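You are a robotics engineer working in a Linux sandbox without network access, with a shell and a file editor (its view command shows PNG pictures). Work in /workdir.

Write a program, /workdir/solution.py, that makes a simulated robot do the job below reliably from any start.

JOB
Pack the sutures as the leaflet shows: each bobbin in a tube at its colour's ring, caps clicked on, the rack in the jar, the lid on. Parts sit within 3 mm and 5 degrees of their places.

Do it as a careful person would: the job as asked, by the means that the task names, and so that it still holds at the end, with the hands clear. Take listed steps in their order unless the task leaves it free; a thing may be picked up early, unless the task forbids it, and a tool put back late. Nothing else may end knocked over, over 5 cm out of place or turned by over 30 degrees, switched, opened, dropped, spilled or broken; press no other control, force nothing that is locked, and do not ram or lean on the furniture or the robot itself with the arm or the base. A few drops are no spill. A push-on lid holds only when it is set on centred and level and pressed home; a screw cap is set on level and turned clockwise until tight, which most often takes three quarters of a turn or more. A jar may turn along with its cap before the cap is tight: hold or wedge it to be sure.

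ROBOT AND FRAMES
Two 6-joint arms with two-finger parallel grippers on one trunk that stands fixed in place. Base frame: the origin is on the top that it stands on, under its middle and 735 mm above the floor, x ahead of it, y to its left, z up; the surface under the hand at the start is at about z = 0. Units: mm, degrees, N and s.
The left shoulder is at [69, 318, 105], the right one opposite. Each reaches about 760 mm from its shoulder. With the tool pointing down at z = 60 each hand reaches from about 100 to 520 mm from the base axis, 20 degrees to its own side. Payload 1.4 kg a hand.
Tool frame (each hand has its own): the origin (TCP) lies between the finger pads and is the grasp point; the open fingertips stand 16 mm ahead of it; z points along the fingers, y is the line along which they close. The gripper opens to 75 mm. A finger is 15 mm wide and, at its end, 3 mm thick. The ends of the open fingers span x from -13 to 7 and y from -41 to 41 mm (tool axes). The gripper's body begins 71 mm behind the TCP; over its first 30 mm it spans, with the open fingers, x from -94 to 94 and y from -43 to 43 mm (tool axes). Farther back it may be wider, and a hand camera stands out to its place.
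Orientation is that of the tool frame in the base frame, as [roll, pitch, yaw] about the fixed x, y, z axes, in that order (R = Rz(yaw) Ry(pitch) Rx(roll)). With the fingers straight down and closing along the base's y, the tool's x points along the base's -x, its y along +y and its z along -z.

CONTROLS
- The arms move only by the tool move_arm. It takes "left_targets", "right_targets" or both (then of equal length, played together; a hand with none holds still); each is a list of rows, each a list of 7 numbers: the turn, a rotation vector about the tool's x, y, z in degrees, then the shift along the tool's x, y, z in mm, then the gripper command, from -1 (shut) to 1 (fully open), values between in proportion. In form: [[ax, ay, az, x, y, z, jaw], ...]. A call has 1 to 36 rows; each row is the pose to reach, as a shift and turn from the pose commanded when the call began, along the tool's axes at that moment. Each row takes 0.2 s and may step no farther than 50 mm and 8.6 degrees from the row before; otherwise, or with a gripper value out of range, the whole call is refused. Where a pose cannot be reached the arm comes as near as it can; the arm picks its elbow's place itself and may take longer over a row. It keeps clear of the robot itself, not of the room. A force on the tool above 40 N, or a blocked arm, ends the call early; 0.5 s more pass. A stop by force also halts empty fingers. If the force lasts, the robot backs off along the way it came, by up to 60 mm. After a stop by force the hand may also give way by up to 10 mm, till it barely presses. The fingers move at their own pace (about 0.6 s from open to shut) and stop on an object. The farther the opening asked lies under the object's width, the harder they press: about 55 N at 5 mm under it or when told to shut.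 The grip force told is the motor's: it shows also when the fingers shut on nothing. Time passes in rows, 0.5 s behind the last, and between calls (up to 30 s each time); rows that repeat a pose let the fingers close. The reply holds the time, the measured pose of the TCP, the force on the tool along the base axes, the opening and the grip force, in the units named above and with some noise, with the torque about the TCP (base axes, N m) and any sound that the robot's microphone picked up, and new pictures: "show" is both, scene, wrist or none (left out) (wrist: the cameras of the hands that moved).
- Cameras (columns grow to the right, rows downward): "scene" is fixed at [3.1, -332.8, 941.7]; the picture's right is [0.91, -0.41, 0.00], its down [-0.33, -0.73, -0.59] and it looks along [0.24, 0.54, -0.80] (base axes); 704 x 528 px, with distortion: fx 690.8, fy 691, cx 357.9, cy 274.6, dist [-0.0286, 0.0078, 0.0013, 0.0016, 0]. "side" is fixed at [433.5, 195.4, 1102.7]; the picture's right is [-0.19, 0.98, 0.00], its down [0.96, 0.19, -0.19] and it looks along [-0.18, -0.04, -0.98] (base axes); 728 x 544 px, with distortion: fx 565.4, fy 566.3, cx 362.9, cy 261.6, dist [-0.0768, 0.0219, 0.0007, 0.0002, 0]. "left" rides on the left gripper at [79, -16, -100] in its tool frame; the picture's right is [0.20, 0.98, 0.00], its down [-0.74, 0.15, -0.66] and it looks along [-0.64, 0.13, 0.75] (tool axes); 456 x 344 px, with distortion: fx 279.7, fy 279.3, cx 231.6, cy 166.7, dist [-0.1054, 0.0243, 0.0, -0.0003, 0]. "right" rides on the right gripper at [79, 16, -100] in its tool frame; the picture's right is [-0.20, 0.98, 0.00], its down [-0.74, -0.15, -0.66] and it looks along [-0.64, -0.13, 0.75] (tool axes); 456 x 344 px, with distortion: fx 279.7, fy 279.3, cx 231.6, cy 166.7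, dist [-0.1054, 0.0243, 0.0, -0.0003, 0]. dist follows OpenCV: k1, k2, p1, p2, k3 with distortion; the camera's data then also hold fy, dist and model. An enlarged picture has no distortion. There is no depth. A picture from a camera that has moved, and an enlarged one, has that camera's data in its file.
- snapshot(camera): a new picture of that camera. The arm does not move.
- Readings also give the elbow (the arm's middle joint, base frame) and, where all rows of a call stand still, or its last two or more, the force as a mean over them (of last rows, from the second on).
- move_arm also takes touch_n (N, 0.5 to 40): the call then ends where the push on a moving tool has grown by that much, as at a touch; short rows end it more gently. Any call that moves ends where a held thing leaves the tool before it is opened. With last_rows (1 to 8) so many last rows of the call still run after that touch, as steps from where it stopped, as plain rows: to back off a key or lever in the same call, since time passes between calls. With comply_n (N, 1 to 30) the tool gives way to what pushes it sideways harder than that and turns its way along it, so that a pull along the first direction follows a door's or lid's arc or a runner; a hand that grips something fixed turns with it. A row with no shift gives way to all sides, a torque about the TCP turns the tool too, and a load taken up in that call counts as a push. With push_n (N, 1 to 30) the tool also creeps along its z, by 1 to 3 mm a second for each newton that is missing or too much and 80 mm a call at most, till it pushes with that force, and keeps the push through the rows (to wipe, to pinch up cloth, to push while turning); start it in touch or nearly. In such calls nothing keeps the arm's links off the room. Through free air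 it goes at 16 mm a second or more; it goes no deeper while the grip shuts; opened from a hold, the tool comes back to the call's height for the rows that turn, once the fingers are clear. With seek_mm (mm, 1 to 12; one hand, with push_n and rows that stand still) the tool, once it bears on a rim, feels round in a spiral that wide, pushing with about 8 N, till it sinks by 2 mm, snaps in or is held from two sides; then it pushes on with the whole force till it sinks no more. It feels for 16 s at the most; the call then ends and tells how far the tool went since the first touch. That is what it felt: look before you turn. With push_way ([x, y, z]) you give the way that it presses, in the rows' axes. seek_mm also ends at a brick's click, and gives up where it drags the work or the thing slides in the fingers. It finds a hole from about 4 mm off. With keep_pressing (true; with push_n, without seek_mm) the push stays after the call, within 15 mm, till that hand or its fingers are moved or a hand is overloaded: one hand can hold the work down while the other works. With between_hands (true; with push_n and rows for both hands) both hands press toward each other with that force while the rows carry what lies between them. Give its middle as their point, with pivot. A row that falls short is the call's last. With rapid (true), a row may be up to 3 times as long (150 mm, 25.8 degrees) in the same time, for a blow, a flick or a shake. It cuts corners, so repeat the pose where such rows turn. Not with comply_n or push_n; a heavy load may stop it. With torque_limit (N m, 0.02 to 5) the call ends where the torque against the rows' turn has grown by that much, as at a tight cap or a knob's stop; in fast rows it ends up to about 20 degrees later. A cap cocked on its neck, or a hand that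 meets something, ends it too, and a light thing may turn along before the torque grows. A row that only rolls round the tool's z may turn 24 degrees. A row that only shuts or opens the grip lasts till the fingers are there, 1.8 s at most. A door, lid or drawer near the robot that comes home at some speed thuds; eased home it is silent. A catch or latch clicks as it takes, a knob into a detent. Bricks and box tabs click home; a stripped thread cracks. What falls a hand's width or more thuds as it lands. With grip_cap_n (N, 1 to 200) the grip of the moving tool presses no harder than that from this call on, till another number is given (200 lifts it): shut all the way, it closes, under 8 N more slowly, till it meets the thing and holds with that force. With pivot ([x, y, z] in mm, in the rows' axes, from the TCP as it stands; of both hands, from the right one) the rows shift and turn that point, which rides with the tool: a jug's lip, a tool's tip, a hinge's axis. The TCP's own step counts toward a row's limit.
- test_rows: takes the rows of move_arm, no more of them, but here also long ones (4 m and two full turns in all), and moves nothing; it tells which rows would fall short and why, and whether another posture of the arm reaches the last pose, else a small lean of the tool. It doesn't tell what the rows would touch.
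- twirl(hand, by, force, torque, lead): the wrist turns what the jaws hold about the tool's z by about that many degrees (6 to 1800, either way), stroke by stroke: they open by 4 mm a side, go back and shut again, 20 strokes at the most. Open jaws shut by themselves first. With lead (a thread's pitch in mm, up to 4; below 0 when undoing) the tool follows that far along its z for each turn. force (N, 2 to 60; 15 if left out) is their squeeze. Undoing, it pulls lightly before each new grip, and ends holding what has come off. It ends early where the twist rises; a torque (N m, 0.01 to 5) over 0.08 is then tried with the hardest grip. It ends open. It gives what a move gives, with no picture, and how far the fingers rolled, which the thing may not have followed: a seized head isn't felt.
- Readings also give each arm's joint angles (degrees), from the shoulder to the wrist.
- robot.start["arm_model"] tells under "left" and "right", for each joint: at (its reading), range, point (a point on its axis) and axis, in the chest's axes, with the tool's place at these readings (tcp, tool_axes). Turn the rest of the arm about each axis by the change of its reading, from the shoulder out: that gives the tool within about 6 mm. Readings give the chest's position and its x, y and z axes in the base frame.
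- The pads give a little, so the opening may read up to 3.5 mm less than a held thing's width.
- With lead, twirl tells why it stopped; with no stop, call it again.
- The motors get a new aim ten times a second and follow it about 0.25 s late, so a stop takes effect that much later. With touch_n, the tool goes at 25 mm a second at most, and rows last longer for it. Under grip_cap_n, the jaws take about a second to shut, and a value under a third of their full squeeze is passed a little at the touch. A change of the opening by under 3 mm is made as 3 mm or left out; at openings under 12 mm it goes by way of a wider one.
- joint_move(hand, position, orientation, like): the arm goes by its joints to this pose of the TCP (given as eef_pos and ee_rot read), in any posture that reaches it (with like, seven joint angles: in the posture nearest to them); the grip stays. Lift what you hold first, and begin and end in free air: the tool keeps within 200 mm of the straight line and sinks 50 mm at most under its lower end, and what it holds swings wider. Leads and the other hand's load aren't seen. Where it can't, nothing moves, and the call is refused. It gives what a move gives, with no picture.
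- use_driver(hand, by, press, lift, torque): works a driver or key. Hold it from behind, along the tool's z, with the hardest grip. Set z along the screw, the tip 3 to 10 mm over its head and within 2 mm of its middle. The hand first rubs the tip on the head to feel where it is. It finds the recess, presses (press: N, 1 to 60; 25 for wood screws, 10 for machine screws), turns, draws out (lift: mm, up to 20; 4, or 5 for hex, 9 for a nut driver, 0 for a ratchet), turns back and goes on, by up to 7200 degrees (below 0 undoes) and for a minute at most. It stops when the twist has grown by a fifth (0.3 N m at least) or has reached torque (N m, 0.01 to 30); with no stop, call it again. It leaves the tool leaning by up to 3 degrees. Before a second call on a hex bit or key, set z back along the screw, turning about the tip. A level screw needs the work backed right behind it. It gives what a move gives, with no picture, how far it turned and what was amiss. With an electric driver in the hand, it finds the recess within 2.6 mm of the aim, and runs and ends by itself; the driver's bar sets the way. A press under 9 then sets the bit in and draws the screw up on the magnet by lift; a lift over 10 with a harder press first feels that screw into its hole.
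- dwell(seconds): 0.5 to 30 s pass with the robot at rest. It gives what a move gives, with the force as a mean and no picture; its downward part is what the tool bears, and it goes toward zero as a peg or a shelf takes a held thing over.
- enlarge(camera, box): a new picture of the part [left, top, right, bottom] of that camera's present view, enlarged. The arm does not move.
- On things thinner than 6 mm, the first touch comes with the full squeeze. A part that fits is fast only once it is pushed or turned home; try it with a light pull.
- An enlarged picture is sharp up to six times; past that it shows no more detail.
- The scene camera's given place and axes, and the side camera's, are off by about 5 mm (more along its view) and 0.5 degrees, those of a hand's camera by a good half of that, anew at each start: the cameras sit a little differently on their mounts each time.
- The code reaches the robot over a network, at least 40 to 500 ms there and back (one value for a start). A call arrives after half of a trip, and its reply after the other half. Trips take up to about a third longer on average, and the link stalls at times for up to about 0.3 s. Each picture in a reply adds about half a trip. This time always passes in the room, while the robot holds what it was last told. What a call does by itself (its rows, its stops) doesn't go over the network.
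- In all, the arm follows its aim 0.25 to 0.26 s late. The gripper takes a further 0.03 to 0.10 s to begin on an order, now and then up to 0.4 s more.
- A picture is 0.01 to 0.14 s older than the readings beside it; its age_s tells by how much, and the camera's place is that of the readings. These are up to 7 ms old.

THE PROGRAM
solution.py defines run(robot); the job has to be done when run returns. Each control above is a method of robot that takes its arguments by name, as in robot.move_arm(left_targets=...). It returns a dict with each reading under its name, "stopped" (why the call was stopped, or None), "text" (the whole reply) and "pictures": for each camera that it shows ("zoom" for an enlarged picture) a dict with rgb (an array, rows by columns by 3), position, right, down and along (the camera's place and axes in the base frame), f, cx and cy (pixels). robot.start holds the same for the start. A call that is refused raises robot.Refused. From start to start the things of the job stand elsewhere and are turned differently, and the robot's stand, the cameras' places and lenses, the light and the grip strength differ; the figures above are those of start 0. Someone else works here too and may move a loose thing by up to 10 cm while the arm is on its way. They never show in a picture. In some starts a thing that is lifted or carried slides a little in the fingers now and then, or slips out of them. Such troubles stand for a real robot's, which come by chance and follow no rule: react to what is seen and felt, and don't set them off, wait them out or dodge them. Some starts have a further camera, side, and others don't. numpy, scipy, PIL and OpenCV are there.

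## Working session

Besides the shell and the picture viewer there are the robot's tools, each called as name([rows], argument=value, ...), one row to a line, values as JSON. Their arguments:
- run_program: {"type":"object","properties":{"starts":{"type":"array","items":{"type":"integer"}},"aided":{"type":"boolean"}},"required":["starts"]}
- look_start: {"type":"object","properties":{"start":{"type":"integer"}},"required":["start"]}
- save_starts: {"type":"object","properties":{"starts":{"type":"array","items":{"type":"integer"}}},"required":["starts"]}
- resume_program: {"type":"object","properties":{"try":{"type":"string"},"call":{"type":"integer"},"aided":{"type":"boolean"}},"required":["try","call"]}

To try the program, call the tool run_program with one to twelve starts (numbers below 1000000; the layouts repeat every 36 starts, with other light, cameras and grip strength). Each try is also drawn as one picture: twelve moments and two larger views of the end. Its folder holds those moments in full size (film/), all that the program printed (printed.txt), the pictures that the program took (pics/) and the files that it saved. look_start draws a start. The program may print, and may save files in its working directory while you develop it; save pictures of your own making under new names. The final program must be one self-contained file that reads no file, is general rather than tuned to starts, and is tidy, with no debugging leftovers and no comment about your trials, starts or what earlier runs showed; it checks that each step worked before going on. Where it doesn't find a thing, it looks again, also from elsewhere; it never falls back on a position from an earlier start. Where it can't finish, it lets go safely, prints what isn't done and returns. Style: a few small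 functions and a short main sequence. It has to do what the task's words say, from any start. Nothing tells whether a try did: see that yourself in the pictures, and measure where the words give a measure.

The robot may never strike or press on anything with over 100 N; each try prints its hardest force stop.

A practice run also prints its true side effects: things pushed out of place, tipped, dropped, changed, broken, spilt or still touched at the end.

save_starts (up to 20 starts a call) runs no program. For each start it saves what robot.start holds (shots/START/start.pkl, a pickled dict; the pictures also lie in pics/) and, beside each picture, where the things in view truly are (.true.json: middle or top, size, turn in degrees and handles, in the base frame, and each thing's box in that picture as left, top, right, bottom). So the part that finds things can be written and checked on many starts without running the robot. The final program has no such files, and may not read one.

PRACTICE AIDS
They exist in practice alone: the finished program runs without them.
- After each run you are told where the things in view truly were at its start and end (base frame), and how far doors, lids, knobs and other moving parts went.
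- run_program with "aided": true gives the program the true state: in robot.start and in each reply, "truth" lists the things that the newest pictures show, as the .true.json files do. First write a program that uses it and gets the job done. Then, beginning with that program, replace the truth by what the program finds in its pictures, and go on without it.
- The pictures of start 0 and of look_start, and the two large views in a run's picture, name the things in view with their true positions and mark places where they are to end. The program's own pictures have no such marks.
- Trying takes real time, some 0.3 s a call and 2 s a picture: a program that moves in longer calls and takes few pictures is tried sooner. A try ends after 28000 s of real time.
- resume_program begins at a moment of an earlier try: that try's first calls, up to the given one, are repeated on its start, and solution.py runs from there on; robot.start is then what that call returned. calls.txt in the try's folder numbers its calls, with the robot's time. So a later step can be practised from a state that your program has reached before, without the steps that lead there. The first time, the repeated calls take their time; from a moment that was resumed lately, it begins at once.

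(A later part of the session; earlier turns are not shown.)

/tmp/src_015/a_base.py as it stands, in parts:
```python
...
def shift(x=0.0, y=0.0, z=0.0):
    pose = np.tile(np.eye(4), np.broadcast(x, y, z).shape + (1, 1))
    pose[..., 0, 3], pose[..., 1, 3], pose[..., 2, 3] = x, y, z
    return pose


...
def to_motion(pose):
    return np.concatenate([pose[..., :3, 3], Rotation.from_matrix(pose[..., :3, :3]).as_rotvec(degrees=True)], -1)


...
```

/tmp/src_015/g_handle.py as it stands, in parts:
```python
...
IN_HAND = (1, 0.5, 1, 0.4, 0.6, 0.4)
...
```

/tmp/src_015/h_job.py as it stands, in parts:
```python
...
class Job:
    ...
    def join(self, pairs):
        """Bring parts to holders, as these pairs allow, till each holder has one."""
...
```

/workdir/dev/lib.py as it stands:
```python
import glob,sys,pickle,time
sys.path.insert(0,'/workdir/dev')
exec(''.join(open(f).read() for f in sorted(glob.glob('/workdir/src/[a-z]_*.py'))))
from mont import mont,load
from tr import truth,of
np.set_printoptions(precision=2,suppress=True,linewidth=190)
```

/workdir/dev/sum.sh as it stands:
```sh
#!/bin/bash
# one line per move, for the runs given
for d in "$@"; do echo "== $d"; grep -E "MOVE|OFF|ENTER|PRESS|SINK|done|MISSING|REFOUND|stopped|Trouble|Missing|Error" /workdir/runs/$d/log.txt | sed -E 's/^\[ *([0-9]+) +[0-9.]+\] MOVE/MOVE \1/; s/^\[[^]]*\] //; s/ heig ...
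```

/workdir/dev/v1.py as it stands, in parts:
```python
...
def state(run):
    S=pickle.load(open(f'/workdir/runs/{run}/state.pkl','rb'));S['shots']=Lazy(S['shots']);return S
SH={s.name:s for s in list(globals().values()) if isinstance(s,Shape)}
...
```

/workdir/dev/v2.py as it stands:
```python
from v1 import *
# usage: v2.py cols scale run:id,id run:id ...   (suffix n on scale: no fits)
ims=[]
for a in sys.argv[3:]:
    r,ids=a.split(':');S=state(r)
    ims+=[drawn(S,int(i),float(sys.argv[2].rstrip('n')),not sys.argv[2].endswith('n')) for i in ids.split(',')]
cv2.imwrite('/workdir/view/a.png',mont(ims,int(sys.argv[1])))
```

View /workdir/view/a.png

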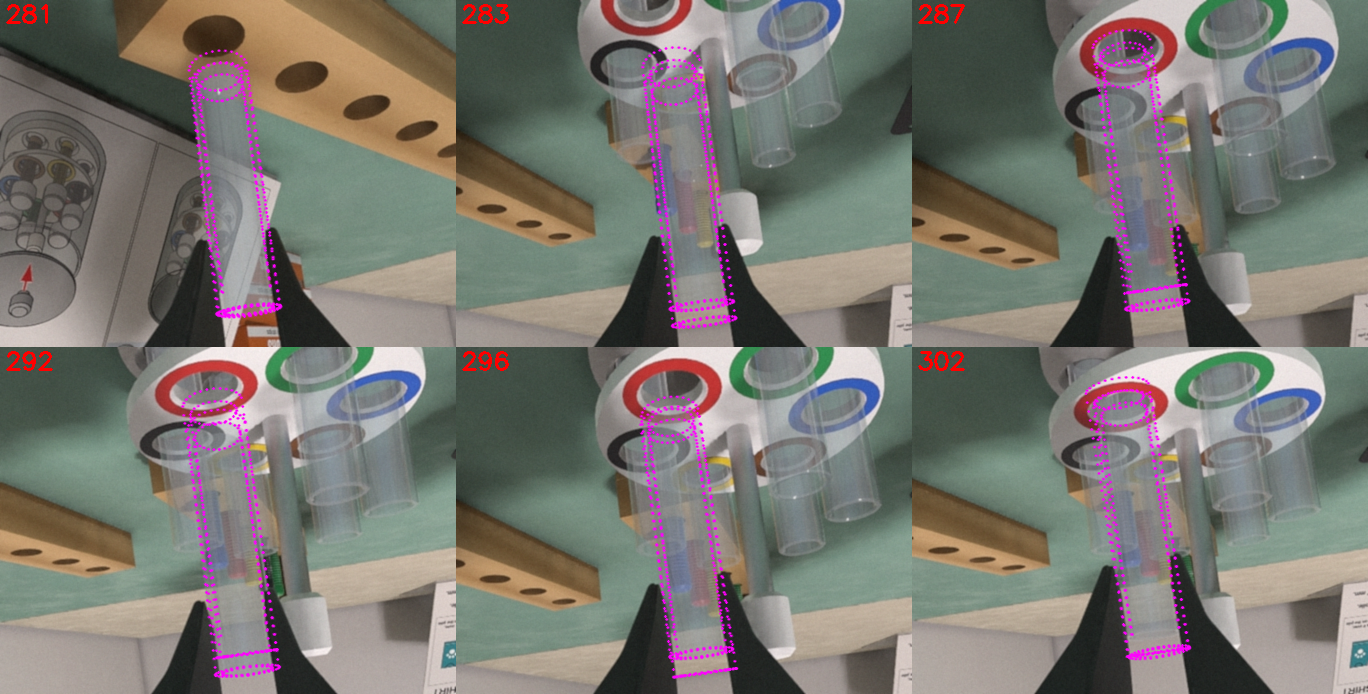

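```bash
cd /workdir/dev && cat u1.py u2.py; cat > u3.py <<'E'
# in-hand fits: where the wide search was run and what it did
from v1 import *
import glob
for run in sys.argv[1:]:
    S=state(run);F=S['fits'];n=0;sw=[]
    for a,b in zip(F,F[1:]):
        if a['id']==b['id'] and a['name']==b['name'] and tuple(a['spread'])==IN_HAND and tuple(b['spread'])==IN_HAND:
            n+=1
            if b['share']>a['share']+0.08:
                sh=SH[a['name']];T=[t for t in S['shots'][a['id']]['truth'] if t['name'].endswith(a['name'].split()[-1])]
                cs=[(f['pose']@shift(z=sh.top/2))[:3,3] for f in(a,b)]
                t=min(T,key=lambda t:norm(cs[0]-t['centre'])) if T else None
                sw.append(f"   {a['id']} {a['name']} {a['share']:.2f}->{b['share']:.2f} d{to_motion(inv(a['pose'])@b['pose']).round(1)} err {t and (t['centre']-cs[0]).round(1)} {t and (t['centre']-cs[1]).round(1)} tilt {t and t.get('tilt')}")
    print(run,'wide searches',n,'switched',len(sw));print('\n'.join(sw[:14]))
E
python u3.py 015_start{0,3,8,9,10,14,26,27}
```

```text
from v1 import *
import collections
sh=collections.defaultdict(list)
for r in sorted(glob.glob('/workdir/runs/014_*')):
    S=state(r.split('/')[-1])
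    for f in S['fits']:
        sp=tuple(f['spread']);kind={IN_HAND:'hand',STANDING:'stand',IN_HOLDER:'holder'}.get(sp,'other')
        sh[f['name'],kind].append(f['share'])
        if kind=='hand':
            m=to_motion(inv(f['start']@f['pivot'])@f['pose']@f['pivot'])
            if norm(m[:3])>1.8 or norm(m[3:])>1.2 or f['share']<.4: print(r[-10:],f['id'],f['name'],round(f['share'],2),m)
for k,v in sorted(sh.items()): print(k,len(v),np.percentile(v,[0,2,10,50,90]))
# true and false shares of standing fits, with the present shapes
from v1 import *
import collections
rng=np.random.default_rng(0);T=collections.defaultdict(list);Fa=collections.defaultdict(list)
for r in sys.argv[1:]:
    S=state(r);cnt=collections.Counter()
    fs=[f for f in S['fits'] if f['spread'][0]==3 and f['spread'][2]==2 and f['share']>.33];rng.shuffle(fs)
    for f in fs:
        cnt[f['name']]+=1
        if cnt[f['name']]>7: continue
        P=Picture(S['shots'][f['id']],f['camera']);s=replace(SH[f['name']],hidden=f['hidden']);p=f['pose']
        g=standing(flat(p),p[2,3],heading(p))
        T[f['name']].append(P.locate(s,g,12,STANDING)[1])
        for _ in range(2):
            q,sh=P.locate(s,standing(rng.uniform(18,45)*polar(rng.uniform(0,360)))@g,12,STANDING)
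            if abs(flat(q)-flat(p))>5: Fa[f['name']].append(sh)
for k in T: print(f'{k:18}',len(T[k]),'true',np.percentile(T[k],[0,5,50]),'false',np.percentile(Fa[k],[50,80,95,100]))
015_start0 wide searches 0 switched 0

015_start3 wide searches 18 switched 0

015_start8 wide searches 9 switched 0

015_start9 wide searches 23 switched 6
   287 tube 0.34->0.47 d[-1.9  1.5 -5.2  5.9  6.6 -0.1] err [-5.6 -0.8  0.5] [-5.9 -3.8  6.1] tilt 0
   292 tube 0.28->0.38 d[ 2.4 -2.   5.6 -5.8 -6.6  0.1] err [-6.2 -3.7  5.2] [-6.  -1.3  0. ] tilt 10
   296 tube 0.32->0.45 d[-3.5  3.4  5.6  3.2  3.7 -0. ] err [-5.1 -2.9  1. ] [-4.8 -1.1 -4.4] tilt 1
   314 tube 0.27->0.41 d[-2.3  2.1 -3.9  2.   2.4 -0. ] err [-3.7 -3.3 -4.5] [-3.6 -2.  -0.5] tilt 3
   734 lid 0.21->0.77 d[-0.3  0.4 -6.4  0.1 -0.   0. ] err [-3.8 -0.7 -6.2] [-3.7 -1.2  0.2] tilt 1
   743 lid 0.54->0.76 d[ 1.   1.3  0.2  2.3 -1.7  0. ] err [-2.6 -2.2  0.3] [-3.2 -2.5  0.1] tilt 4
015_start10 wide searches 8 switched 2
   261 tube 0.51->0.62 d[ 1.6 -2.2 -0.1 -1.4 -0.9  0. ] err [-0.4  0.8 -1.1] [-2.   0.4 -0.9] tilt 0
   496 cap 0.41->0.69 d[-1.1 -0.8  0.4  0.3 -0.8  0. ] err [-62.   99.5 -33.9] [-62.9 100.6 -34.4] tilt 0
015_start14 wide searches 7 switched 2
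   673 cap 0.42->0.79 d[-0.7 -0.5  2.6  0.1  0.1  0. ] err [-114.2  155.3   28.8] [-115.1  155.3   26.3] tilt 0
   777 full rack 0.30->0.51 d[ 2.7 -1.8 -5.7 -1.4 -1.7  1.3] err [ 0.8  0.3 -6.4] [ 1.   1.3 -0.6] tilt 0
015_start26 wide searches 15 switched 0

015_start27 wide searches 29 switched 2
   496 cap 0.43->0.73 d[-0.9 -0.7  0.7  0.   0.2 -0. ] err [-104.2   57.5  -29.8] [-105.3   57.9  -30.6] tilt 0
   665 jar 0.52->0.63 d[ 4.7  0.7 -0.4 -0.2 -0.4  0.1] err [ 3.1  0.2 -0.9] [-1.3  0.1 -0.5] tilt 1
```

```bash
cd /workdir && awk '/^\[55[5-9] /{p=1} /^\[58[0-9] /{p=0} p' runs/015_start14/log.txt | cut -c1-190; echo; awk '/^\[46[0-9] /{p=1} /^\[47[8-9] /{p=0} p' runs/015_start26/log.txt | cut -c1-190
```

```text
[555 1037.2]    r  6rows last[-15.93   0.57 -28.72  -1.  ] pos[ 514.4 -367.1   55.1] F[-0.2  0.1 -1.7] open 21.1 gf 41.8  
[556 1037.2]  fit cap pic556 share 0.76 at[ 519.6 -368.7   37.2] lean[0.2 0. ] moved[-0.3 -0.2 -0.3 -0.   0.1  0. ] 
[557 1042.4]    r 19rows last[ 162.5   186.7  -161.52   -1.  ] pos[ 338.1 -137.5  122.6] F[0.  0.8 2.1] open 21.1 gf 41.6  
[558 1042.4]  fit cap pic558 share 0.72 at[ 342.9 -135.3  103.5] lean[ 0. -0.] moved[ 0.1  0.  -0.1  0.   0.  -0. ] 
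[559 1042.4]  fit rack pic559 share 0.65 at[ 373.9 -121.    -0.1] lean[-0.2  0.1] moved[-0.   0.5 -0.2  0.2 -0.1 -0.3] TRUTH-fit[-0.8 -1.2  0.1] tilt 0
[559 1042.4]  fit tube pic559 share 0.76 at[ 345.7 -135.4    3.8] lean[0.4 0.1] moved[-0.2  0.  -0.   0.3  0.3  0. ] TRUTH-fit[ 0.1 -0.6  0.2] tilt 0
[560 1045.3]    r  4rows last[10.44 -0.17 22.4  -1.  ] pos[ 340.6 -136.8   99. ] F[-1.1 -0.7  0.9] open 21.1 gf 41.2  
[561 1045.3]  fit cap pic561 share 0.65 at[ 345.  -134.5   80.3] lean[ 0.1 -0.1] moved[ 0.1  0.  -0.1 -0.   0.1  0. ] 
[562 1045.3]  fit rack pic562 share 0.57 at[ 374.2 -121.7   -0.1] lean[-0.2  0.3] moved[-0.2  0.3 -0.1  0.2 -0.3 -0.1] TRUTH-fit[-1.  -0.6  0.1] tilt 0
[562 1045.3] OFF 1.83 height 0.93
[563 1047.7]    r  2rows last[-0.34 -0.59  0.52 -1.  ] pos[ 340.6 -136.9   98.9] F[-0.6  0.4 -0.1] open 21.1 gf 42.2  
[564 1049.0]    r  2rows last[-0.15 -0.25  0.35 -1.  ] pos[ 340.9 -136.9   97.4] F[ 0.9 -0.3  0.5] open 21.1 gf 42.4  
[565 1050.2]    r  2rows last[-0.29 -0.24 -0.09 -1.  ] pos[ 341.7 -136.9   98.7] F[-1.2 -0.3 -0.4] open 21.1 gf 42.1  
[566 1050.2]  fit cap pic566 share 0.66 at[ 346.1 -135.1   80.2] lean[-0.3 -0.1] moved[ 0.   0.  -0.1 -0.  -0.1  0. ] 
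[567 1050.2]  fit rack pic567 share 0.57 at[ 373.9 -121.8    0.1] lean[-0.1  0.3] moved[ 0.2 -0.3  0.1  0.1 -0.3 -0. ] TRUTH-fit[-0.8 -0.5 -0.1] tilt 0
[567 1050.2] OFF 0.78 height 0.59
[568 1053.4]    r  6rows last[ 4.32 -0.51  7.28 -1.  ] pos[ 340.9 -137.2   90.6] F[-1.3 -0.3  1.9] open 21.1 gf 41.4  
[568 1053.4] ENTER -4.19 [-1.3 -0.3  1.9]
[569 1055.4]    r  6rows last[ 4.39 -0.29  8.13 -1.  ] pos[ 342.1 -137.5   83.9] F[-1.6  0.2  7.9] open 21.1 gf 42.0  
[569 1055.4] PRESS 4 61.15 [-1.6  0.2  7.9] 
[570 1056.9]    r  3rows last[ 1.47 -0.04  2.62 -1.  ] pos[ 342.5 -137.3   83.1] F[-2.4 -0.5 11.4] open 21.1 gf 41.9  
[570 1056.9] PRESS 7 60.42 [-2.4 -0.5 11.4] 
[571 1058.4] TRUTH MOVED tube rack [374.0, -122.0, 59.0] -> [380.0, -120.0, 59.0] yaw -122.0 -122.0 tilt 0
[571 1058.4]    r  3rows last[ 1.47 -0.04  2.62 -1.  ] pos[ 347.8 -135.3   82.2] F[-3.9 -1.2 12. ] open 21.1 gf 41.8  
[571 1058.4] PRESS 10 59.69 [-3.9 -1.2 12. ] 
[572 1059.9]    r  3rows last[ 1.47 -0.04  2.62 -1.  ] pos[ 347.8 -135.6   81.1] F[-3.4 -0.7 16.9] open 21.1 gf 42.0  {'heard': 'snap'}
[572 1059.9] PRESS 13 58.63 [-3.4 -0.7 16.9] snap
[573 1061.3] TRUTH MOVED tube rack [380.0, -120.0, 59.0] -> [376.0, -121.0, 59.0] yaw -122.0 -122.0 tilt 0
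[573 1061.3]    r  3rows last[ -6.36   0.16 -11.34  -1.  ] pos[ 344.2 -137.6   85.7] F[-1.5 -0.9 -1.1] open 21.1 gf 41.8  
[574 1062.6]    r  1rows last[ 0.    0.    0.   -0.28] pos[ 342.5 -138.    85.1] F[ 0.3  0.  -1.8] open 27.1 gf 0.1  
[575 1064.4]    r  5rows last[-13.97   0.06 -24.29  -0.28] pos[ 343.  -139.1  111.7] F[ 0.3 -0.7 -1.2] open 27.1 gf 0.1  
[576 1064.4]  fit rack pic576 share 0.58 at[ 377.4 -120.9    0. ] lean[-0.3  0.1] moved[ 0.2  0.5 -0.   0.3 -0.1 -0.1] TRUTH-fit[-1.1 -0.2 -0. ] tilt 0
[576 1064.4]  fit cap pic576 share 0.70 at[ 348.  -135.1   65.9] lean[-0.  -0.2] moved[ 0.1 -0.3 -0.   0.  -0.1 -0. ] 
[576 1064.4] COSTS [1.36 1.39 1.39 1.97]
[576 1064.4] MOVE right cap to tube cost 1.97 tilt 5 az 360 10 drop 0
[577 1069.1]    r 15rows last[ -63.92 -156.3   100.92   -0.03] pos[ 440.1 -298.1   55.1] F[ 0.3 -0.2 -0.3] open 36.2 gf 0.1  
[578 1069.1]  fit cap pic578 share 0.81 at[ 441.2 -298.3    3. ] lean[0.2 0.2] moved[-0.4 -0.2 -1.   0.3  0.   0. ] TRUTH-fit[-0.2 -0.7  1. ] tilt 0
[579 1071.3]    r  3rows last[ 2.61  0.02 16.59 -0.03] pos[ 438.8 -298.5   38.4] F[-0.2 -0.7  0.5] open 36.2 gf 0.1  

[460  739.7]    r  1rows last[ 0.  0.  0. -1.] pos[ 469.7 -452.9   22.7] F[-1.2 -0.2  1.5] open 21.5 gf 42.1 {'grip_cap_n': 45} 
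[461  741.5]    r  6rows last[-16.07   0.66 -28.62  -1.  ] pos[ 470.5 -453.    54.6] F[ 0.2  0.6 -0.5] open 21.5 gf 41.9  
[462  741.5]  fit cap pic462 share 0.70 at[ 474.2 -455.4   36. ] lean[0.2 0. ] moved[ 0.4  0.5 -0.3 -0.   0.2  0. ] 
[463  746.1]    r 19rows last[ 134.38  172.16 -145.32   -1.  ] pos[ 350.5 -228.5  123.3] F[1.6 0.5 0.3] open 21.3 gf 41.3  
[464  746.1]  fit cap pic464 share 0.66 at[ 356.2 -224.8  103.9] lean[-0.1  0.1] moved[ 0.4  0.1 -0.2 -0.  -0.1  0. ] 
[465  746.1]  fit rack pic465 share 0.63 at[ 377.7 -198.2    0.3] lean[-0.3 -0.1] moved[-0.3 -0.2  0.4 -0.2 -0.2 -0.2] TRUTH-fit[-1.4 -1.8 -0.3] tilt 0
[465  746.1]  fit tube pic465 share 0.68 at[ 359.4 -224.1    4. ] lean[0.2 0. ] moved[-0.  -0.2 -0.1  0.3 -0.1  0. ] TRUTH-fit[-0.5 -0.9 -0. ] tilt 0
[466  748.0]    r  4rows last[ 9.84 -1.73 22.47 -1.  ] pos[ 353.9 -227.8   99. ] F[-0.3 -0.5  0.9] open 21.3 gf 41.6  
[467  748.0]  fit cap pic467 share 0.64 at[ 359.4 -223.9   79.9] lean[-0.1  0.1] moved[ 0.2  0.1 -0.3 -0.1  0.   0. ] 
[468  748.0]  fit rack pic468 share 0.53 at[ 377.6 -197.8    0.1] lean[-0.1 -0.1] moved[ 0.3  0.2 -0.1 -0.  -0.1  0.1] TRUTH-fit[-1.5 -2.1 -0.1] tilt 0
[468  748.0] OFF 0.5 height 0.55
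[469  750.3]    r  6rows last[ 3.93 -0.29  8.19 -1.  ] pos[ 354.3 -227.1   90.6] F[ 0.2 -0.3  0.7] open 21.3 gf 42.1  
[469  750.3] ENTER -3.85 [ 0.2 -0.3  0.7]
[470  752.1]    r  6rows last[ 4.68 -0.47  8.07 -1.  ] pos[ 357.4 -227.1   84.2] F[-0.8  0.5  8.2] open 21.3 gf 41.3  
[470  752.1] PRESS 4 61.85 [-0.8  0.5  8.2] 
[471  753.3] TRUTH MOVED tube rack [377.0, -198.0, 59.0] -> [381.0, -198.0, 59.0] yaw -34.0 -34.0 tilt 0
[471  753.3]    r  3rows last[ 1.49 -0.1   2.6  -1.  ] pos[ 359.3 -225.4   83.2] F[-2.9 -1.  12.4] open 21.3 gf 41.6  
[471  753.3] PRESS 7 60.95 [-2.9 -1.  12.4] 
[472  754.5]    r  3rows last[ 1.49 -0.1   2.6  -1.  ] pos[ 360.2 -225.7   81.9] F[-4.6 -1.  15.1] open 21.3 gf 41.5  {'heard': 'snap'}
[472  754.5] PRESS 10 59.73 [-4.6 -1.  15.1] snap
[473  755.5] TRUTH MOVED tube rack [381.0, -198.0, 59.0] -> [376.0, -200.0, 59.0] yaw -34.0 -37.0 tilt 0
[473  755.5]    r  2rows last[-4.97  0.34 -8.67 -1.  ] pos[ 355.5 -226.8   84.9] F[-1.3  0.2 -1.1] open 21.3 gf 41.8  
[474  756.5]    r  1rows last[-0.    0.    0.   -0.28] pos[ 355.7 -227.6   84.5] F[-0.6  0.7 -0.7] open 27.4 gf 0.0  
[475  758.1]    r  5rows last[-14.42   0.52 -23.92  -0.28] pos[ 356.8 -227.5  112.2] F[ 0.   0.1 -0.7] open 27.4 gf 0.0  
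[476  758.1]  fit rack pic476 share 0.54 at[ 378.5 -198.4    0.4] lean[-0.2 -0.1] moved[ 0.1 -0.5  0.3 -0.1 -0.2 -2.4] TRUTH-fit[-2.4 -1.5 -0.4] tilt 0
[476  758.1]  fit cap pic476 share 0.70 at[ 357.9 -224.3   66.1] lean[-0.   0.1] moved[ 0.1 -0.2 -0.   0.1 -0.  -0. ] 
[476  758.1] COSTS [1.26 1.29 1.71 1.79]
[476  758.1] MOVE right cap to tube cost 1.79 tilt 0 az 340 40 drop 0
[477  762.6]    r 17rows last[  75.98 -199.79   13.68   -0.03] pos[ 402.9 -428.4   55.1] F[ 4.  -1.6  1.3] open 36.3 gf 0.0  
```

```bash
cd /workdir && W=170 dev/sum.sh 015_start14 015_start26 | sed 's/TRUTH MOVED[^|]*|//g' | grep -v "^\[" | head -60
```

```text
== 015_start14
135 right tube to ring cost 1.76 tilt 45 az 50 -40 drop 0|o1.41|o1.17|o0.43|E-4.11 F0.5|S3.5 4.57 F0.5
173 right tube to ring cost 1.31 tilt 40 az 40 110 drop 0|o1.06|o1.04|o0.9|E-5.65 F0.6|S3.5 5.35 F0.3
204 right tube to ring cost 0.62 tilt 35 az 30 -10 drop 0|o0.51|E-3.59 F1.2|S3.5 4.42 F0.7
226 right tube to ring cost 0.59 tilt 35 az 50 60 drop 0|o1.14|o1.24|o1.46|E-4.0 F0.|S3.5 5.35 F0.9
259 right tube to ring cost 0.57 tilt 35 az 60 10 drop 0|o0.83|E-4.28 F0.2|S3.5 4.
281 right rack to spot cost 1.47 tilt 25 az 90 -30 drop 0|TRUTH MOVED tube rack [3
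305 right tube to ring cost 0.59 tilt 35 az 60 60 drop 0|o0.65|E-4.69 F0.6|S3.5 3.63 F4.6
337 right bobbin to tube cost 0.89 tilt 10 az 20 0 drop 36|o1.43|o1.28|o1.18|E-3.79 F1.3|S39.5 38.41 F1.1
363 right bobbin to tube cost 0.62 tilt 20 az 90 0 drop 44|o1.33|o0.97|E-4.76 F1.7|S47.5 49.56 F1.4
388 right bobbin to tube cost 0.55 tilt 20 az 80 60 drop 44|o1.08|o1.16|o0.92|E-3.06 F0.2|S47.5 48.72 F0.3
414 right bobbin to tube cost 0.54 tilt 25 az 360 80 drop 36|o2.12|o1.25|o0.42|E-4.81 F0.5|S39.5 40.6 F1.8
440 right bobbin to tube cost 0.5 tilt 30 az 30 -10 drop 36|o1.09|o0.48|E-5.64 F1.2|S39.5 40.22 F-0.4
471 right bobbin to tube cost 0.3 tilt 25 az 70 30 drop 36|o0.88|E-1.43 F6.8|o0.24|E-1.39 F9.1|o1.14|o0.68|E-4.86 F0.8|S39.5 38.94 F1.
508 right cap to tube cost 1.73 tilt 25 az 360 80 drop 0|o0.73|E-3.42 F1.3|P4 61.14 F9.1 |P7 59.63 F14.6 snap
538 right cap to tube cost 2.14 tilt 30 az 350 0 drop 0|o1.83|o0.78|E-4.19 F1.9|P4 61.15 F7.9 |P7 60.42 F11.4 |TRUTH MOVED tube rack [374.0, -122.0, 59.0] -> [380.0, -120
576 right cap to tube cost 1.97 tilt 5 az 360 10 drop 0|o1.0|o0.63|E-5.2 F0.6|P4 61.62 F7. |P7 60.53 F13. |P10 58.85 F17. snap
602 right cap to tube cost 1.85 tilt 5 az 10 70 drop 0|o1.36|o0.65|E-4.74 F0.7|P4 60.87 F4.8 |P7 60.1 F11. |P10 58.51 F13.1 snap
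631 right cap to tube cost 2.19 tilt 5 az 360 130 drop 0|o1.73|o0.93|E-4.13 F0.2|P4 60.99 F6.5 |P7 60.7 F11.7 |P10 58.74 F12.8 snap
659 right cap to tube cost 2.96 tilt 10 az 360 110 drop 0|o1.85|o1.77|o1.53|E-3.83 F1.1|P4 61.2 F8.6 |P7 59.84 F9. snap
698 right jar to spot cost 2.25 tilt 60 az 20 20 drop 0
713 right jar to spot cost 2.25 tilt 60 az 20 20 drop 0|TRUTH MOVED soaking
748 right full rack to jar cost 0.26 tilt 30 az 30 50 drop 0|TRUTH MOVED tub
788 right lid to jar cost 0.02 tilt 20 az 20 50 drop 0|TRUTH MOVED steel lid [55

== 015_start26
TRUTH MOVED tube rack [320.0, -229.0, 59.0] -> [377.0, -198.0, 59.0] yaw -31.0 -34.0 tilt 0
118 right tube to ring cost 1.9 tilt 10 az 50 -30 drop 0|o1.26|o0.93|E-4.83 F0.4|S3.5 4.77 F0.7
147 right tube to ring cost 1.74 tilt 10 az 40 20 drop 0|o0.8|E-5.01 F1.|S3.5 5.3 F0.3
168 right tube to ring cost 0.8 tilt 35 az 40 80 drop 0|o1.14|o1.3|o1.34|E-4.9 F0.5|S3.5 4.7 F1.2
197 right tube to ring cost 0.71 tilt 35 az 50 -40 drop 0|o0.66|E-4.78 F0.|S3.5 4.01 F0.8
221 right tube to ring cost 0.54 tilt 35 az 50 30 drop 0|o1.27|o0.81|E-4.17 F0.4|S3.5 4.05 F0.9
248 right tube to ring cost 0.59 tilt 35 az 60 20 drop 0|o0.47|E-3.45 F1.3|S3.5 4.04 F0.6
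273 right bobbin to tube cost 0.93 tilt 20 az 20 70 drop 44|o1.25|o1.23|o0.52|E-6.52 F0.8|S47.5 47.68 F-0.1
301 right bobbin to tube cost 0.82 tilt 25 az 50 -30 drop 44|o0.79|E-5.97 F1.8|S47.5 47.86 F0.6
324 right bobbin to tube cost 0.72 tilt 35 az 60 30 drop 36|o1.51|o0.31|E-5.5 F1.7|S39.5 42.39 F0.7
352 right bobbin to tube cost 0.54 tilt 20 az 20 20 drop 44|o0.68|E-4.08 F0.7|S47.5 48.1 F1.1
374 right bobbin to tube cost 0.44 tilt 25 az 20 40 drop 36|o0.49|E-3.39 F1.2|S39.5 40.21 F1.
397 right bobbin to tube cost 0.38 tilt 25 az 40 0 drop 36|o0.77|E-5.03 F1.6|S39.5 40.58 F0.
426 right cap to tube cost 1.72 tilt 0 az 350 -20 drop 0|o0.82|E-3.64 F0.|P4 61.34 F6.2 |P7 60.4 F9.6 |P10 59.31 F14. snap
452 right cap to tube cost 1.9 tilt 30 az 340 30 drop 0|o0.5|E-3.85 F0.7|P4 61.85 F8.2 |TRUTH MOVED tube rack [377.0, -198.0, 59.0] -> [381.0, -198.0, 59.0] yaw -34.0 -34
476 right cap to tube cost 1.79 tilt 0 az 340 40 drop 0|o0.49|E-4.33 F1.4|P4 61.09 F10.3 |P7 60.51 F12. |P10 59.12 F15.4 snap
499 right cap to tube cost 1.75 tilt 5 az 330 130 drop 0|o1.2|o1.17|o1.04|E-5.43 F0.4|P4 61.3 F11.5 |P7 59.8 F15.9 snap
530 right cap to tube cost 1.77 tilt 0 az 350 100 drop 0|o0.47|E-4.98 F0.5|P4 60.63 F9.8 |P7 60.16 F13.5 |P10 58.76 F12.8 snap
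553 right cap to tube cost 1.97 tilt 5 az 340 80 drop 0|o1.5|o1.12|o1.36|E-5.26 F0.3|P4 61.26 F13. |P7 59.96 F14. snap
586 right jar to spot cost 3.04 tilt 60 az 10 10 drop 0|TRUTH MOVED soakin
614 right full rack to jar cost 0.59 tilt 35 az 20 20 drop 0|TRUTH MOVED tube 
655 right lid to jar cost 0.05 tilt 25 az 360 20 drop 0|TRUTH MOVED steel li
```

```bash
cd /workdir && awk '/^\[68[7-9] /{p=1} /^\[75[3-9] /{p=0} p' runs/015_start9/log.txt | grep -v "TRUTH MOVED" | cut -c1-170; cd dev;  python v2.py 3 1.0 015_start9:691,693,701,721,723,734
```

```text
[687 1012.5]  fit jar pic687 share 0.53 at[ 454.8 -131.6    0.3] lean[-0.5  0. ] moved[ 0.7 -0.5 -0.  -0.  -0.5  0. ] TRUTH-fit[-3.2 -1.4 -0.3] tilt 0
[687 1012.5]  fit full rack pic687 share 0.46 at[ 452.5 -131.8    5.7] lean[0.2 0.1] moved[-0.4 -1.3  0.7 -0.2  0.   0.1] TRUTH-fit[-2.6 -0.3 -0.7] tilt 0
[687 1012.5] SEATED full rack [ -2.33  -0.21   0.44  -0.35   0.61 -41.69]
[687 1012.5] COSTS [0.02]
[687 1012.5] MOVE right lid to jar cost 0.02 tilt 20 az 50 20 drop 0
[688 1015.2]    r  8rows last[-16.66   0.44 -20.01   1.  ] pos[ 446.3 -128.6  190.3] F[-3.5 -1.  -2.1] open 74.9 gf 0.0  
[689 1015.2]  fit jar pic689 share 0.42 at[ 454.7 -132.6    1.6] lean[-0.6  0.3] moved[ 1.1 -2.2  1.5 -0.3 -0.6 -0. ] TRUTH-fit[-3.  -0.7 -1.6] tilt 0
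[690 1019.7]    r 14rows last[ 43.53 254.51 116.39  -0.04] pos[364.8 116.4  73.9] F[1.8 2.6 0.9] open 35.6 gf 0.0  
[691 1019.7]  fit lid pic691 share 0.38 at[365.4  96.6  -0. ] lean[0.1 0.3] moved[-1.  -1.5 -0.  -0.3  0.1 -0. ] TRUTH-fit[13.6 14.3  0. ] tilt 0
[691 1019.7] RECOVER the lid is not where it was
[692 1023.7]    r 16rows last[ 274.05  -20.59 -241.95   -0.04] pos[ 158.2 -166.9  183.8] F[0.2 1.6 1.4] open 35.6 gf 0.0  
[693 1028.7]    r 22rows last[ 224.75 -153.83  -59.58   -0.04] pos[ 144.5 -443.2  181.2] F[ 0.2 -1.   0.9] open 35.6 gf 0.0  
[694 1034.0]    l 20rows last[ 168.89 -311.29  -48.62   -0.28] pos[325.8 136.7 186. ] F[ 0.6 -0.2  0. ] open 27.3 gf 0.2  
[695 1034.0]  fit lid pic695 share 0.90 at[378.1 110.7   0.3] lean[-0.1  0.2] moved[-0.5  0.4  0.3 -0.2 -0.1 -0. ] TRUTH-fit[ 1.   0.3 -0.3] tilt 0
[695 1034.0] COSTS [0.02]
[695 1034.0] MOVE right lid to jar cost 0.02 tilt 20 az 50 20 drop 0
[696 1036.7]    l  9rows last[139.95 -21.35 -30.01  -0.28] pos[200.9 210.7 182.4] F[ 1.  -0.1  0.3] open 27.3 gf 0.1  
[697 1041.1]    l 19rows last[168.78 166.36 -44.7   -0.28] pos[143.7 443.9 182.2] F[ 0.9  0.3 -0.3] open 27.3 gf 0.0  
[698 1045.7]    r 19rows last[115.21 420.05 -41.02   1.  ] pos[ 446.3 -130.9  191.9] F[-2.6 -1.9 -1.5] open 74.6 gf 0.0  
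[699 1045.7]  fit jar pic699 share 0.42 at[ 454.5 -132.9    1.3] lean[-0.5  0.2] moved[ 1.  -1.4  0.5 -0.2 -0.5 -0. ] TRUTH-fit[-3.  -0.4 -1.3] tilt 0
[700 1050.3]    r 14rows last[ 43.41 258.66 118.72  -0.04] pos[363.7 118.5  67.2] F[5.8 7.3 0.4] open 36.1 gf 0.1  
[701 1050.3]  fit lid pic701 share 0.25 at[368.2 102.5   3. ] lean[-0.2 -0.2] moved[ 1.4  1.3  2.8  0.2 -0.2  0. ] TRUTH-fit[10.8  8.6 -3. ] tilt 0
[701 1050.3] RECOVER the lid is not where it was
[702 1054.2]    r 16rows last[ 275.51  -20.79 -242.66   -0.04] pos[ 160.9 -165.8  182.3] F[0.3 0.9 1.2] open 36.1 gf 0.1  
[703 1059.2]    r 22rows last[ 225.94 -152.74  -60.45   -0.04] pos[ 145.6 -443.5  181.5] F[ 0.9 -1.   1. ] open 36.1 gf 0.1  
[704 1064.4]    l 20rows last[ 166.65 -311.11  -48.71   -0.28] pos[324.9 138.1 185.5] F[-0.9 -0.4 -0.7] open 27.3 gf 0.0  
[705 1064.4]  fit lid pic705 share 0.89 at[377.7 110.    0.1] lean[-0.1  0.1] moved[-0.4  0.2 -0.  -0.1 -0.1  0. ] TRUTH-fit[ 1.4  1.  -0.1] tilt 0
[705 1064.4] COSTS [0.02]
[705 1064.4] MOVE right lid to jar cost 0.02 tilt 20 az 50 20 drop 0
[706 1067.0]    l  9rows last[139.11 -22.25 -29.78  -0.28] pos[202.1 210.9 180.6] F[ 0.4 -1.1  1.2] open 27.3 gf 0.2  
[707 1071.4]    l 19rows last[168.24 166.47 -45.39  -0.28] pos[143.5 443.7 182.5] F[-0.4  0.1  0.4] open 27.3 gf 0.1  
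[708 1076.2]    r 19rows last[115.77 419.65 -40.33   1.  ] pos[ 445.3 -125.6  190.4] F[0.3 0.2 1.1] open 74.9 gf 0.0  
[709 1076.2]  fit jar pic709 share 0.44 at[ 453.3 -131.4    0.2] lean[ 0.1 -0.2] moved[-0.1  0.3 -0.5  0.2  0.1  0. ] TRUTH-fit[-2.4 -1.4 -0.2] tilt 0
[710 1080.8]    r 14rows last[ 42.7  254.58 117.37  -0.04] pos[365.2 120.9  71.9] F[5.2 6.9 1.8] open 35.9 gf 0.0  
[711 1080.8]  fit lid pic711 share 0.41 at[367.2  98.8  -0.4] lean[-0.1  0.1] moved[ 0.8  0.1 -0.4 -0.1 -0.1  0. ] TRUTH-fit[11.9 12.1  0.4] tilt 0
[711 1080.8] RECOVER the lid is not where it was
[712 1084.7]    r 16rows last[ 274.71  -20.36 -242.46   -0.04] pos[ 156.2 -165.4  182.9] F[-0.7  1.6  0.6] open 35.9 gf 0.0  
[713 1089.7]    r 22rows last[ 225.38 -154.    -59.99   -0.04] pos[ 145.6 -444.   181.9] F[-0.4 -0.3 -0.1] open 35.9 gf 0.2  
[714 1095.0]    l 20rows last[ 168.12 -310.83  -48.45   -0.28] pos[324.  135.7 184.8] F[-0.5  0.7 -0.4] open 27.3 gf 0.1  
[715 1095.0]  fit lid pic715 share 0.90 at[377.8 110.7  -0.3] lean[-0.1  0.1] moved[ 0.1 -0.2 -0.3 -0.1 -0.1  0. ] TRUTH-fit[1.3 0.3 0.3] tilt 0
[715 1095.0] COSTS [0.02]
[715 1095.0] MOVE right lid to jar cost 0.02 tilt 20 az 50 20 drop 0
[716 1097.6]    l  9rows last[139.27 -22.26 -29.99  -0.28] pos[201.7 210.3 181.7] F[ 1.1 -0.8  1.4] open 27.3 gf 0.1  
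[717 1102.0]    l 19rows last[169.72 166.18 -45.35  -0.28] pos[144.2 444.8 182.3] F[0.1 0.4 1.5] open 27.3 gf 0.0  
[718 1106.6]    r 19rows last[116.21 420.07 -39.73   1.  ] pos[ 445.8 -126.   191.2] F[-3.3 -1.3 -1.1] open 74.9 gf 0.1  
[719 1106.6]  fit jar pic719 share 0.42 at[ 452.8 -132.     0.4] lean[ 0.2 -0.1] moved[-0.5  0.5  0.3  0.1  0.2 -0. ] TRUTH-fit[-2.1 -0.9 -0.4] tilt 0
[720 1111.2]    r 14rows last[ 42.96 255.33 117.36  -0.04] pos[366.1 118.3  73. ] F[4.9 6.2 0.8] open 36.1 gf 0.0  
[721 1111.2]  fit lid pic721 share 0.58 at[379.8 107.6  -2.2] lean[0.3 0.5] moved[ 2.   0.3 -2.1 -0.5  0.3  0. ] TRUTH-fit[-0.9  3.3  2.2] tilt 0
[722 1112.5]    r  3rows last[ 5.44 -4.05 10.56 -0.04] pos[367.2 115.7  59.4] F[2.6 3.7 0.5] open 36.1 gf 0.1  
[723 1112.5]  fit lid pic723 share 0.86 at[385.9 113.3  -0.5] lean[-0.  -0.1] moved[-0.7 -0.2  0.6  0.1 -0.  -0. ] TRUTH-fit[-6.9 -2.3  0.5] tilt 0
[724 1113.9]    r  3rows last[-0.91 -1.61 17.72 -0.04] pos[374.1 121.6  45.7] F[0.6 1.  2. ] open 36.1 gf 0.2  
[725 1114.9]    r  2rows last[ 0.34  0.04  0.25 -0.04] pos[374.1 121.5  45.6] F[-0.5  1.3  1.1] open 36.1 gf 0.0  
[726 1115.8]    r  2rows last[ 0.31  0.06  0.23 -0.04] pos[373.6 121.1  44.4] F[1.8 2.7 1.1] open 36.1 gf 0.1  
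[727 1115.8]  fit lid pic727 share 0.83 at[385.6 113.5  -0.8] lean[-0.1 -0.2] moved[ 0.5  0.2 -0.5  0.2 -0.1 -0. ] TRUTH-fit[-6.5 -2.5  0.8] tilt 0
[728 1117.2]    r  1rows last[ 0.  0.  0. -1.] pos[373.2 121.   43.3] F[3.5 6.4 0.3] open 21.1 gf 40.8 {'grip_cap_n': 45} 
[729 1118.8]    r  5rows last[-12.56   0.96 -29.25  -1.  ] pos[373.2 120.6  75.9] F[-4.  -3.4 -3. ] open 21.1 gf 40.5  
[730 1118.8]  fit lid pic730 share 0.73 at[385.9 113.2  32.2] lean[-0.4 -0.6] moved[ 0.1 -0.  -0.4 -0.2 -0.2  0.1] TRUTH-fit[-5.8 -3.   0.8] tilt 0
[731 1124.0]    r 22rows last[ 218.71 -224.98 -308.15   -1.  ] pos[ 340.6 -277.1  256.7] F[ 1.3 -0.1  0.6] open 21.1 gf 40.4  
[732 1124.0]  fit jar pic732 share 0.35 at[ 459.2 -127.8   -2. ] lean[-0.6  0. ] moved[ 1.6  0.6 -2.2 -0.  -0.6 -0. ] TRUTH-fit[-7.4 -5.2  2. ] tilt 0
[733 1127.1]    r 12rows last[-79.25 151.32  97.23  -1.  ] pos[ 452.3 -125.7  204.6] F[-2.2 -1.2 -3.7] open 20.8 gf 38.8  
[734 1127.1]  fit lid pic734 share 0.21 at[ 460.  -130.1  162.2] lean[-0.7 -0.5] moved[ 0.1 -0.4 -0.2 -0.1 -0.1  0. ] TRUTH-fit[-3.8 -0.7 -6.2] tilt 1
[734 1127.1]  fit lid pic734 share 0.77 at[ 460.  -129.6  155.8] lean[-0.7 -0.6] moved[-0.   0.1 -0.2 -0.1 -0.2  0. ] TRUTH-fit[-3.7 -1.2  0.2] tilt 1
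[735 1128.6]    r  3rows last[ 9.29  2.25 18.52 -1.  ] pos[ 448.9 -122.   183.6] F[3.  1.3 0.5] open 20.8 gf 38.3  
[736 1129.6]    r  2rows last[-0.35 -0.53  0.01 -1.  ] pos[ 449.5 -122.4  184.1] F[-0.7 -0.3 -2.9] open 20.8 gf 38.4  
[737 1130.6]    r  2rows last[-0.17 -0.35  0.1  -1.  ] pos[ 449.8 -122.9  184. ] F[-1.2 -1.5 -3.2] open 20.8 gf 38.8  
[738 1130.6]  fit lid pic738 share 0.77 at[ 457.  -127.6  135.2] lean[-0.   0.1] moved[-0.  -0.1 -0.  -0.  -0.2  0. ] TRUTH-fit[-4.  -1.4  0.8] tilt 0
[738 1130.6] OFF 0.69 height -0.27
[739 1132.5]    r  6rows last[ 3.24 -0.25  7.95 -1.  ] pos[ 450.5 -122.6  179. ] F[1.4 0.6 5.7] open 20.8 gf 38.8  
[739 1132.5] ENTER -1.46 [1.4 0.6 5.7]
[740 1135.3]    r 11rows last[ 116.02  -44.53 -124.16   -1.  ] pos[ 319.7 -218.9  243.8] F[ 1.3  0.2 -0.8] open 20.8 gf 39.0  
[741 1135.3]  fit jar pic741 share 0.37 at[ 455.  -132.1   -0.3] lean[-0.3  0.2] moved[ 0.8 -0.7  0.7 -0.2 -0.3 -0. ] TRUTH-fit[-4.7 -0.1  0.3] tilt 0
[742 1138.3]    r 11rows last[-66.83 127.89  70.4   -1.  ] pos[ 450.5 -125.8  212.3] F[-3.1 -1.9 -3.9] open 20.8 gf 38.6  
[743 1138.3]  fit lid pic743 share 0.54 at[ 457.9 -129.6  163.7] lean[-1.1 -0.5] moved[ 0.1  0.2  0.  -0.2 -0.7  0.1] TRUTH-fit[-2.6 -2.2  0.3] tilt 4
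[743 1138.3]  fit lid pic743 share 0.76 at[ 459.5 -129.   163.9] lean[-3.8 -1.6] moved[ 0.1  0.2 -0.6 -0.4  0.1  0.1] TRUTH-fit[-3.2 -2.5  0.1] tilt 4
[744 1139.9]    r  4rows last[ 9.08 -0.61 23.68 -1.  ] pos[ 450.  -126.3  187.1] F[-2.3 -1.7 -2.9] open 20.8 gf 39.1  
[745 1140.9]    r  2rows last[ 2.63  0.05  1.49 -1.  ] pos[ 448.2 -126.9  182.6] F[3.2 0.9 1.6] open 20.8 gf 39.0  
[746 1142.1]    r  2rows last[-0.2   0.02 -0.63 -1.  ] pos[ 448.1 -126.9  182.5] F[ 3.3  1.  -0.1] open 20.8 gf 38.9  
[747 1142.1]  fit lid pic747 share 0.78 at[ 453.8 -131.8  135.3] lean[0.3 0.2] moved[-0.  -0.  -0.1 -0.1  0.   0. ] TRUTH-fit[-2.9 -2.3 -0.3] tilt 1
[747 1142.1] OFF 0.54 height -1.86
[748 1143.8]    r  5rows last[ 2.63 -0.02  7.48 -1.  ] pos[ 447.7 -126.8  175.9] F[3.5 1.2 0.9] open 20.8 gf 38.8  
[748 1143.8] ENTER -5.28 [3.5 1.2 0.9]
[749 1144.8]    r  2rows last[ 1.04 -0.08  3.26 -1.  ] pos[ 448.3 -127.5  173.5] F[2.7 2.3 3.4] open 20.8 gf 39.0 {'touch_n': 10} 
[749 1144.8] SINK 125.5 126.33 [2.7 2.3 3.4]
[750 1146.1]    r  1rows last[ 0.    0.   -0.   -0.29] pos[ 448.4 -127.6  172.6] F[3.4 1.2 1.9] open 26.8 gf 0.0  
[751 1147.7]    r  5rows last[ -9.35  -0.1  -26.21  -0.29] pos[ 449.  -127.   200.8] F[-3.4 -0.3 -2.6] open 26.8 gf 0.1  
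[752 1147.7]  fit lid pic752 share 0.85 at[ 454.5 -131.9  126. ] lean[0. 0.] moved[ 0.3 -0.1  0.1 -0.   0.  -0. ] TRUTH-fit[-3.5 -1.1  0. ] tilt 0
[752 1147.7] SEATED lid [ -0.51   0.21   0.28   0.11   0.36 -30.07]Traceback (most recent call last):
  File "/workdir/dev/v2.py", line 6, in <module>
    ims+=[drawn(S,int(i),float(sys.argv[2].rstrip('n')),not sys.argv[2].endswith('n')) for i in ids.split(',')]
          ~~~~~^^^^^^^^^^^^^^^^^^^^^^^^^^^^^^^^^^^^^^^^^^^^^^^^^^^^^^^^^^^^^^^^^^^^^^^
  File "/workdir/dev/v1.py", line 11, in drawn
    sh=S['shots'][i];im=cv2.resize(sh['rgb'][...,::-1],None,fx=scale,fy=scale,interpolation=cv2.INTER_CUBIC)
       ~~~~~~~~~~^^^
  File "/workdir/dev/v1.py", line 5, in __getitem__
    v=dict.__getitem__(s,k)
KeyError: 693
```

View /workdir/view/a.png

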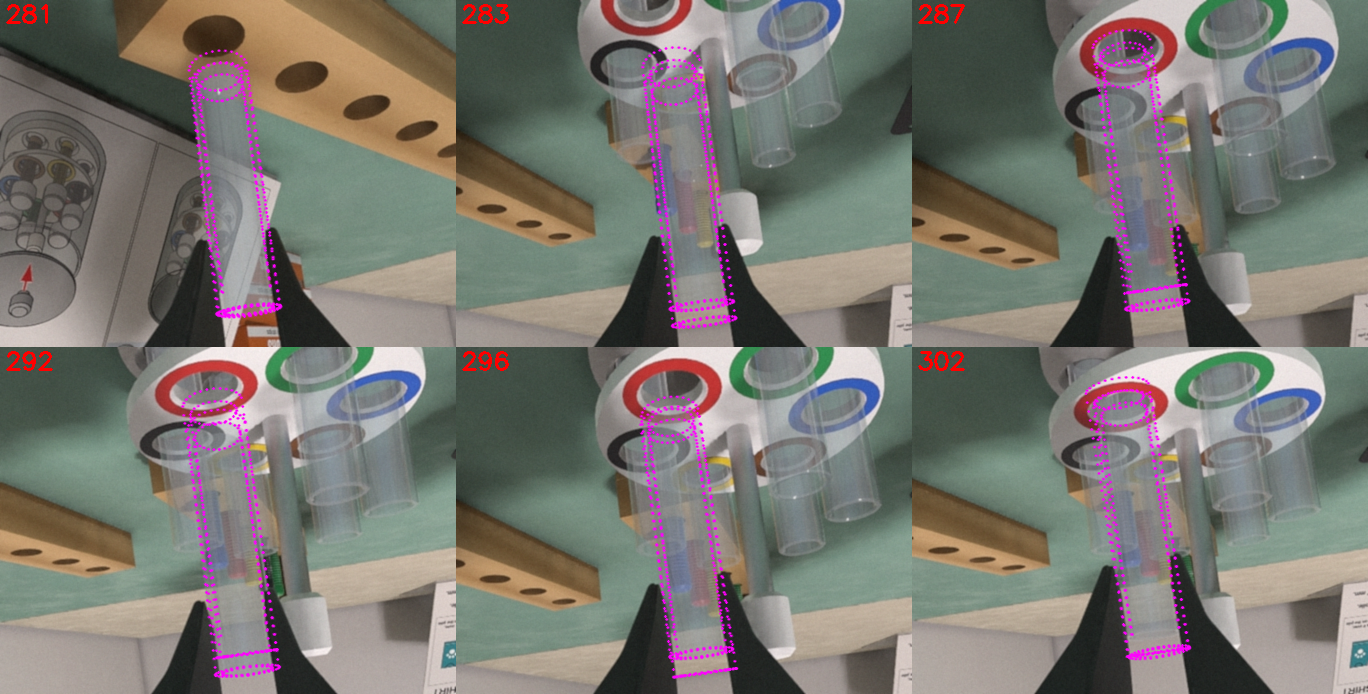

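```bash
cd /workdir/dev;  python v2.py 3 1.0 015_start9:691,701,711,721,723,732
```

```text
(no output)
```

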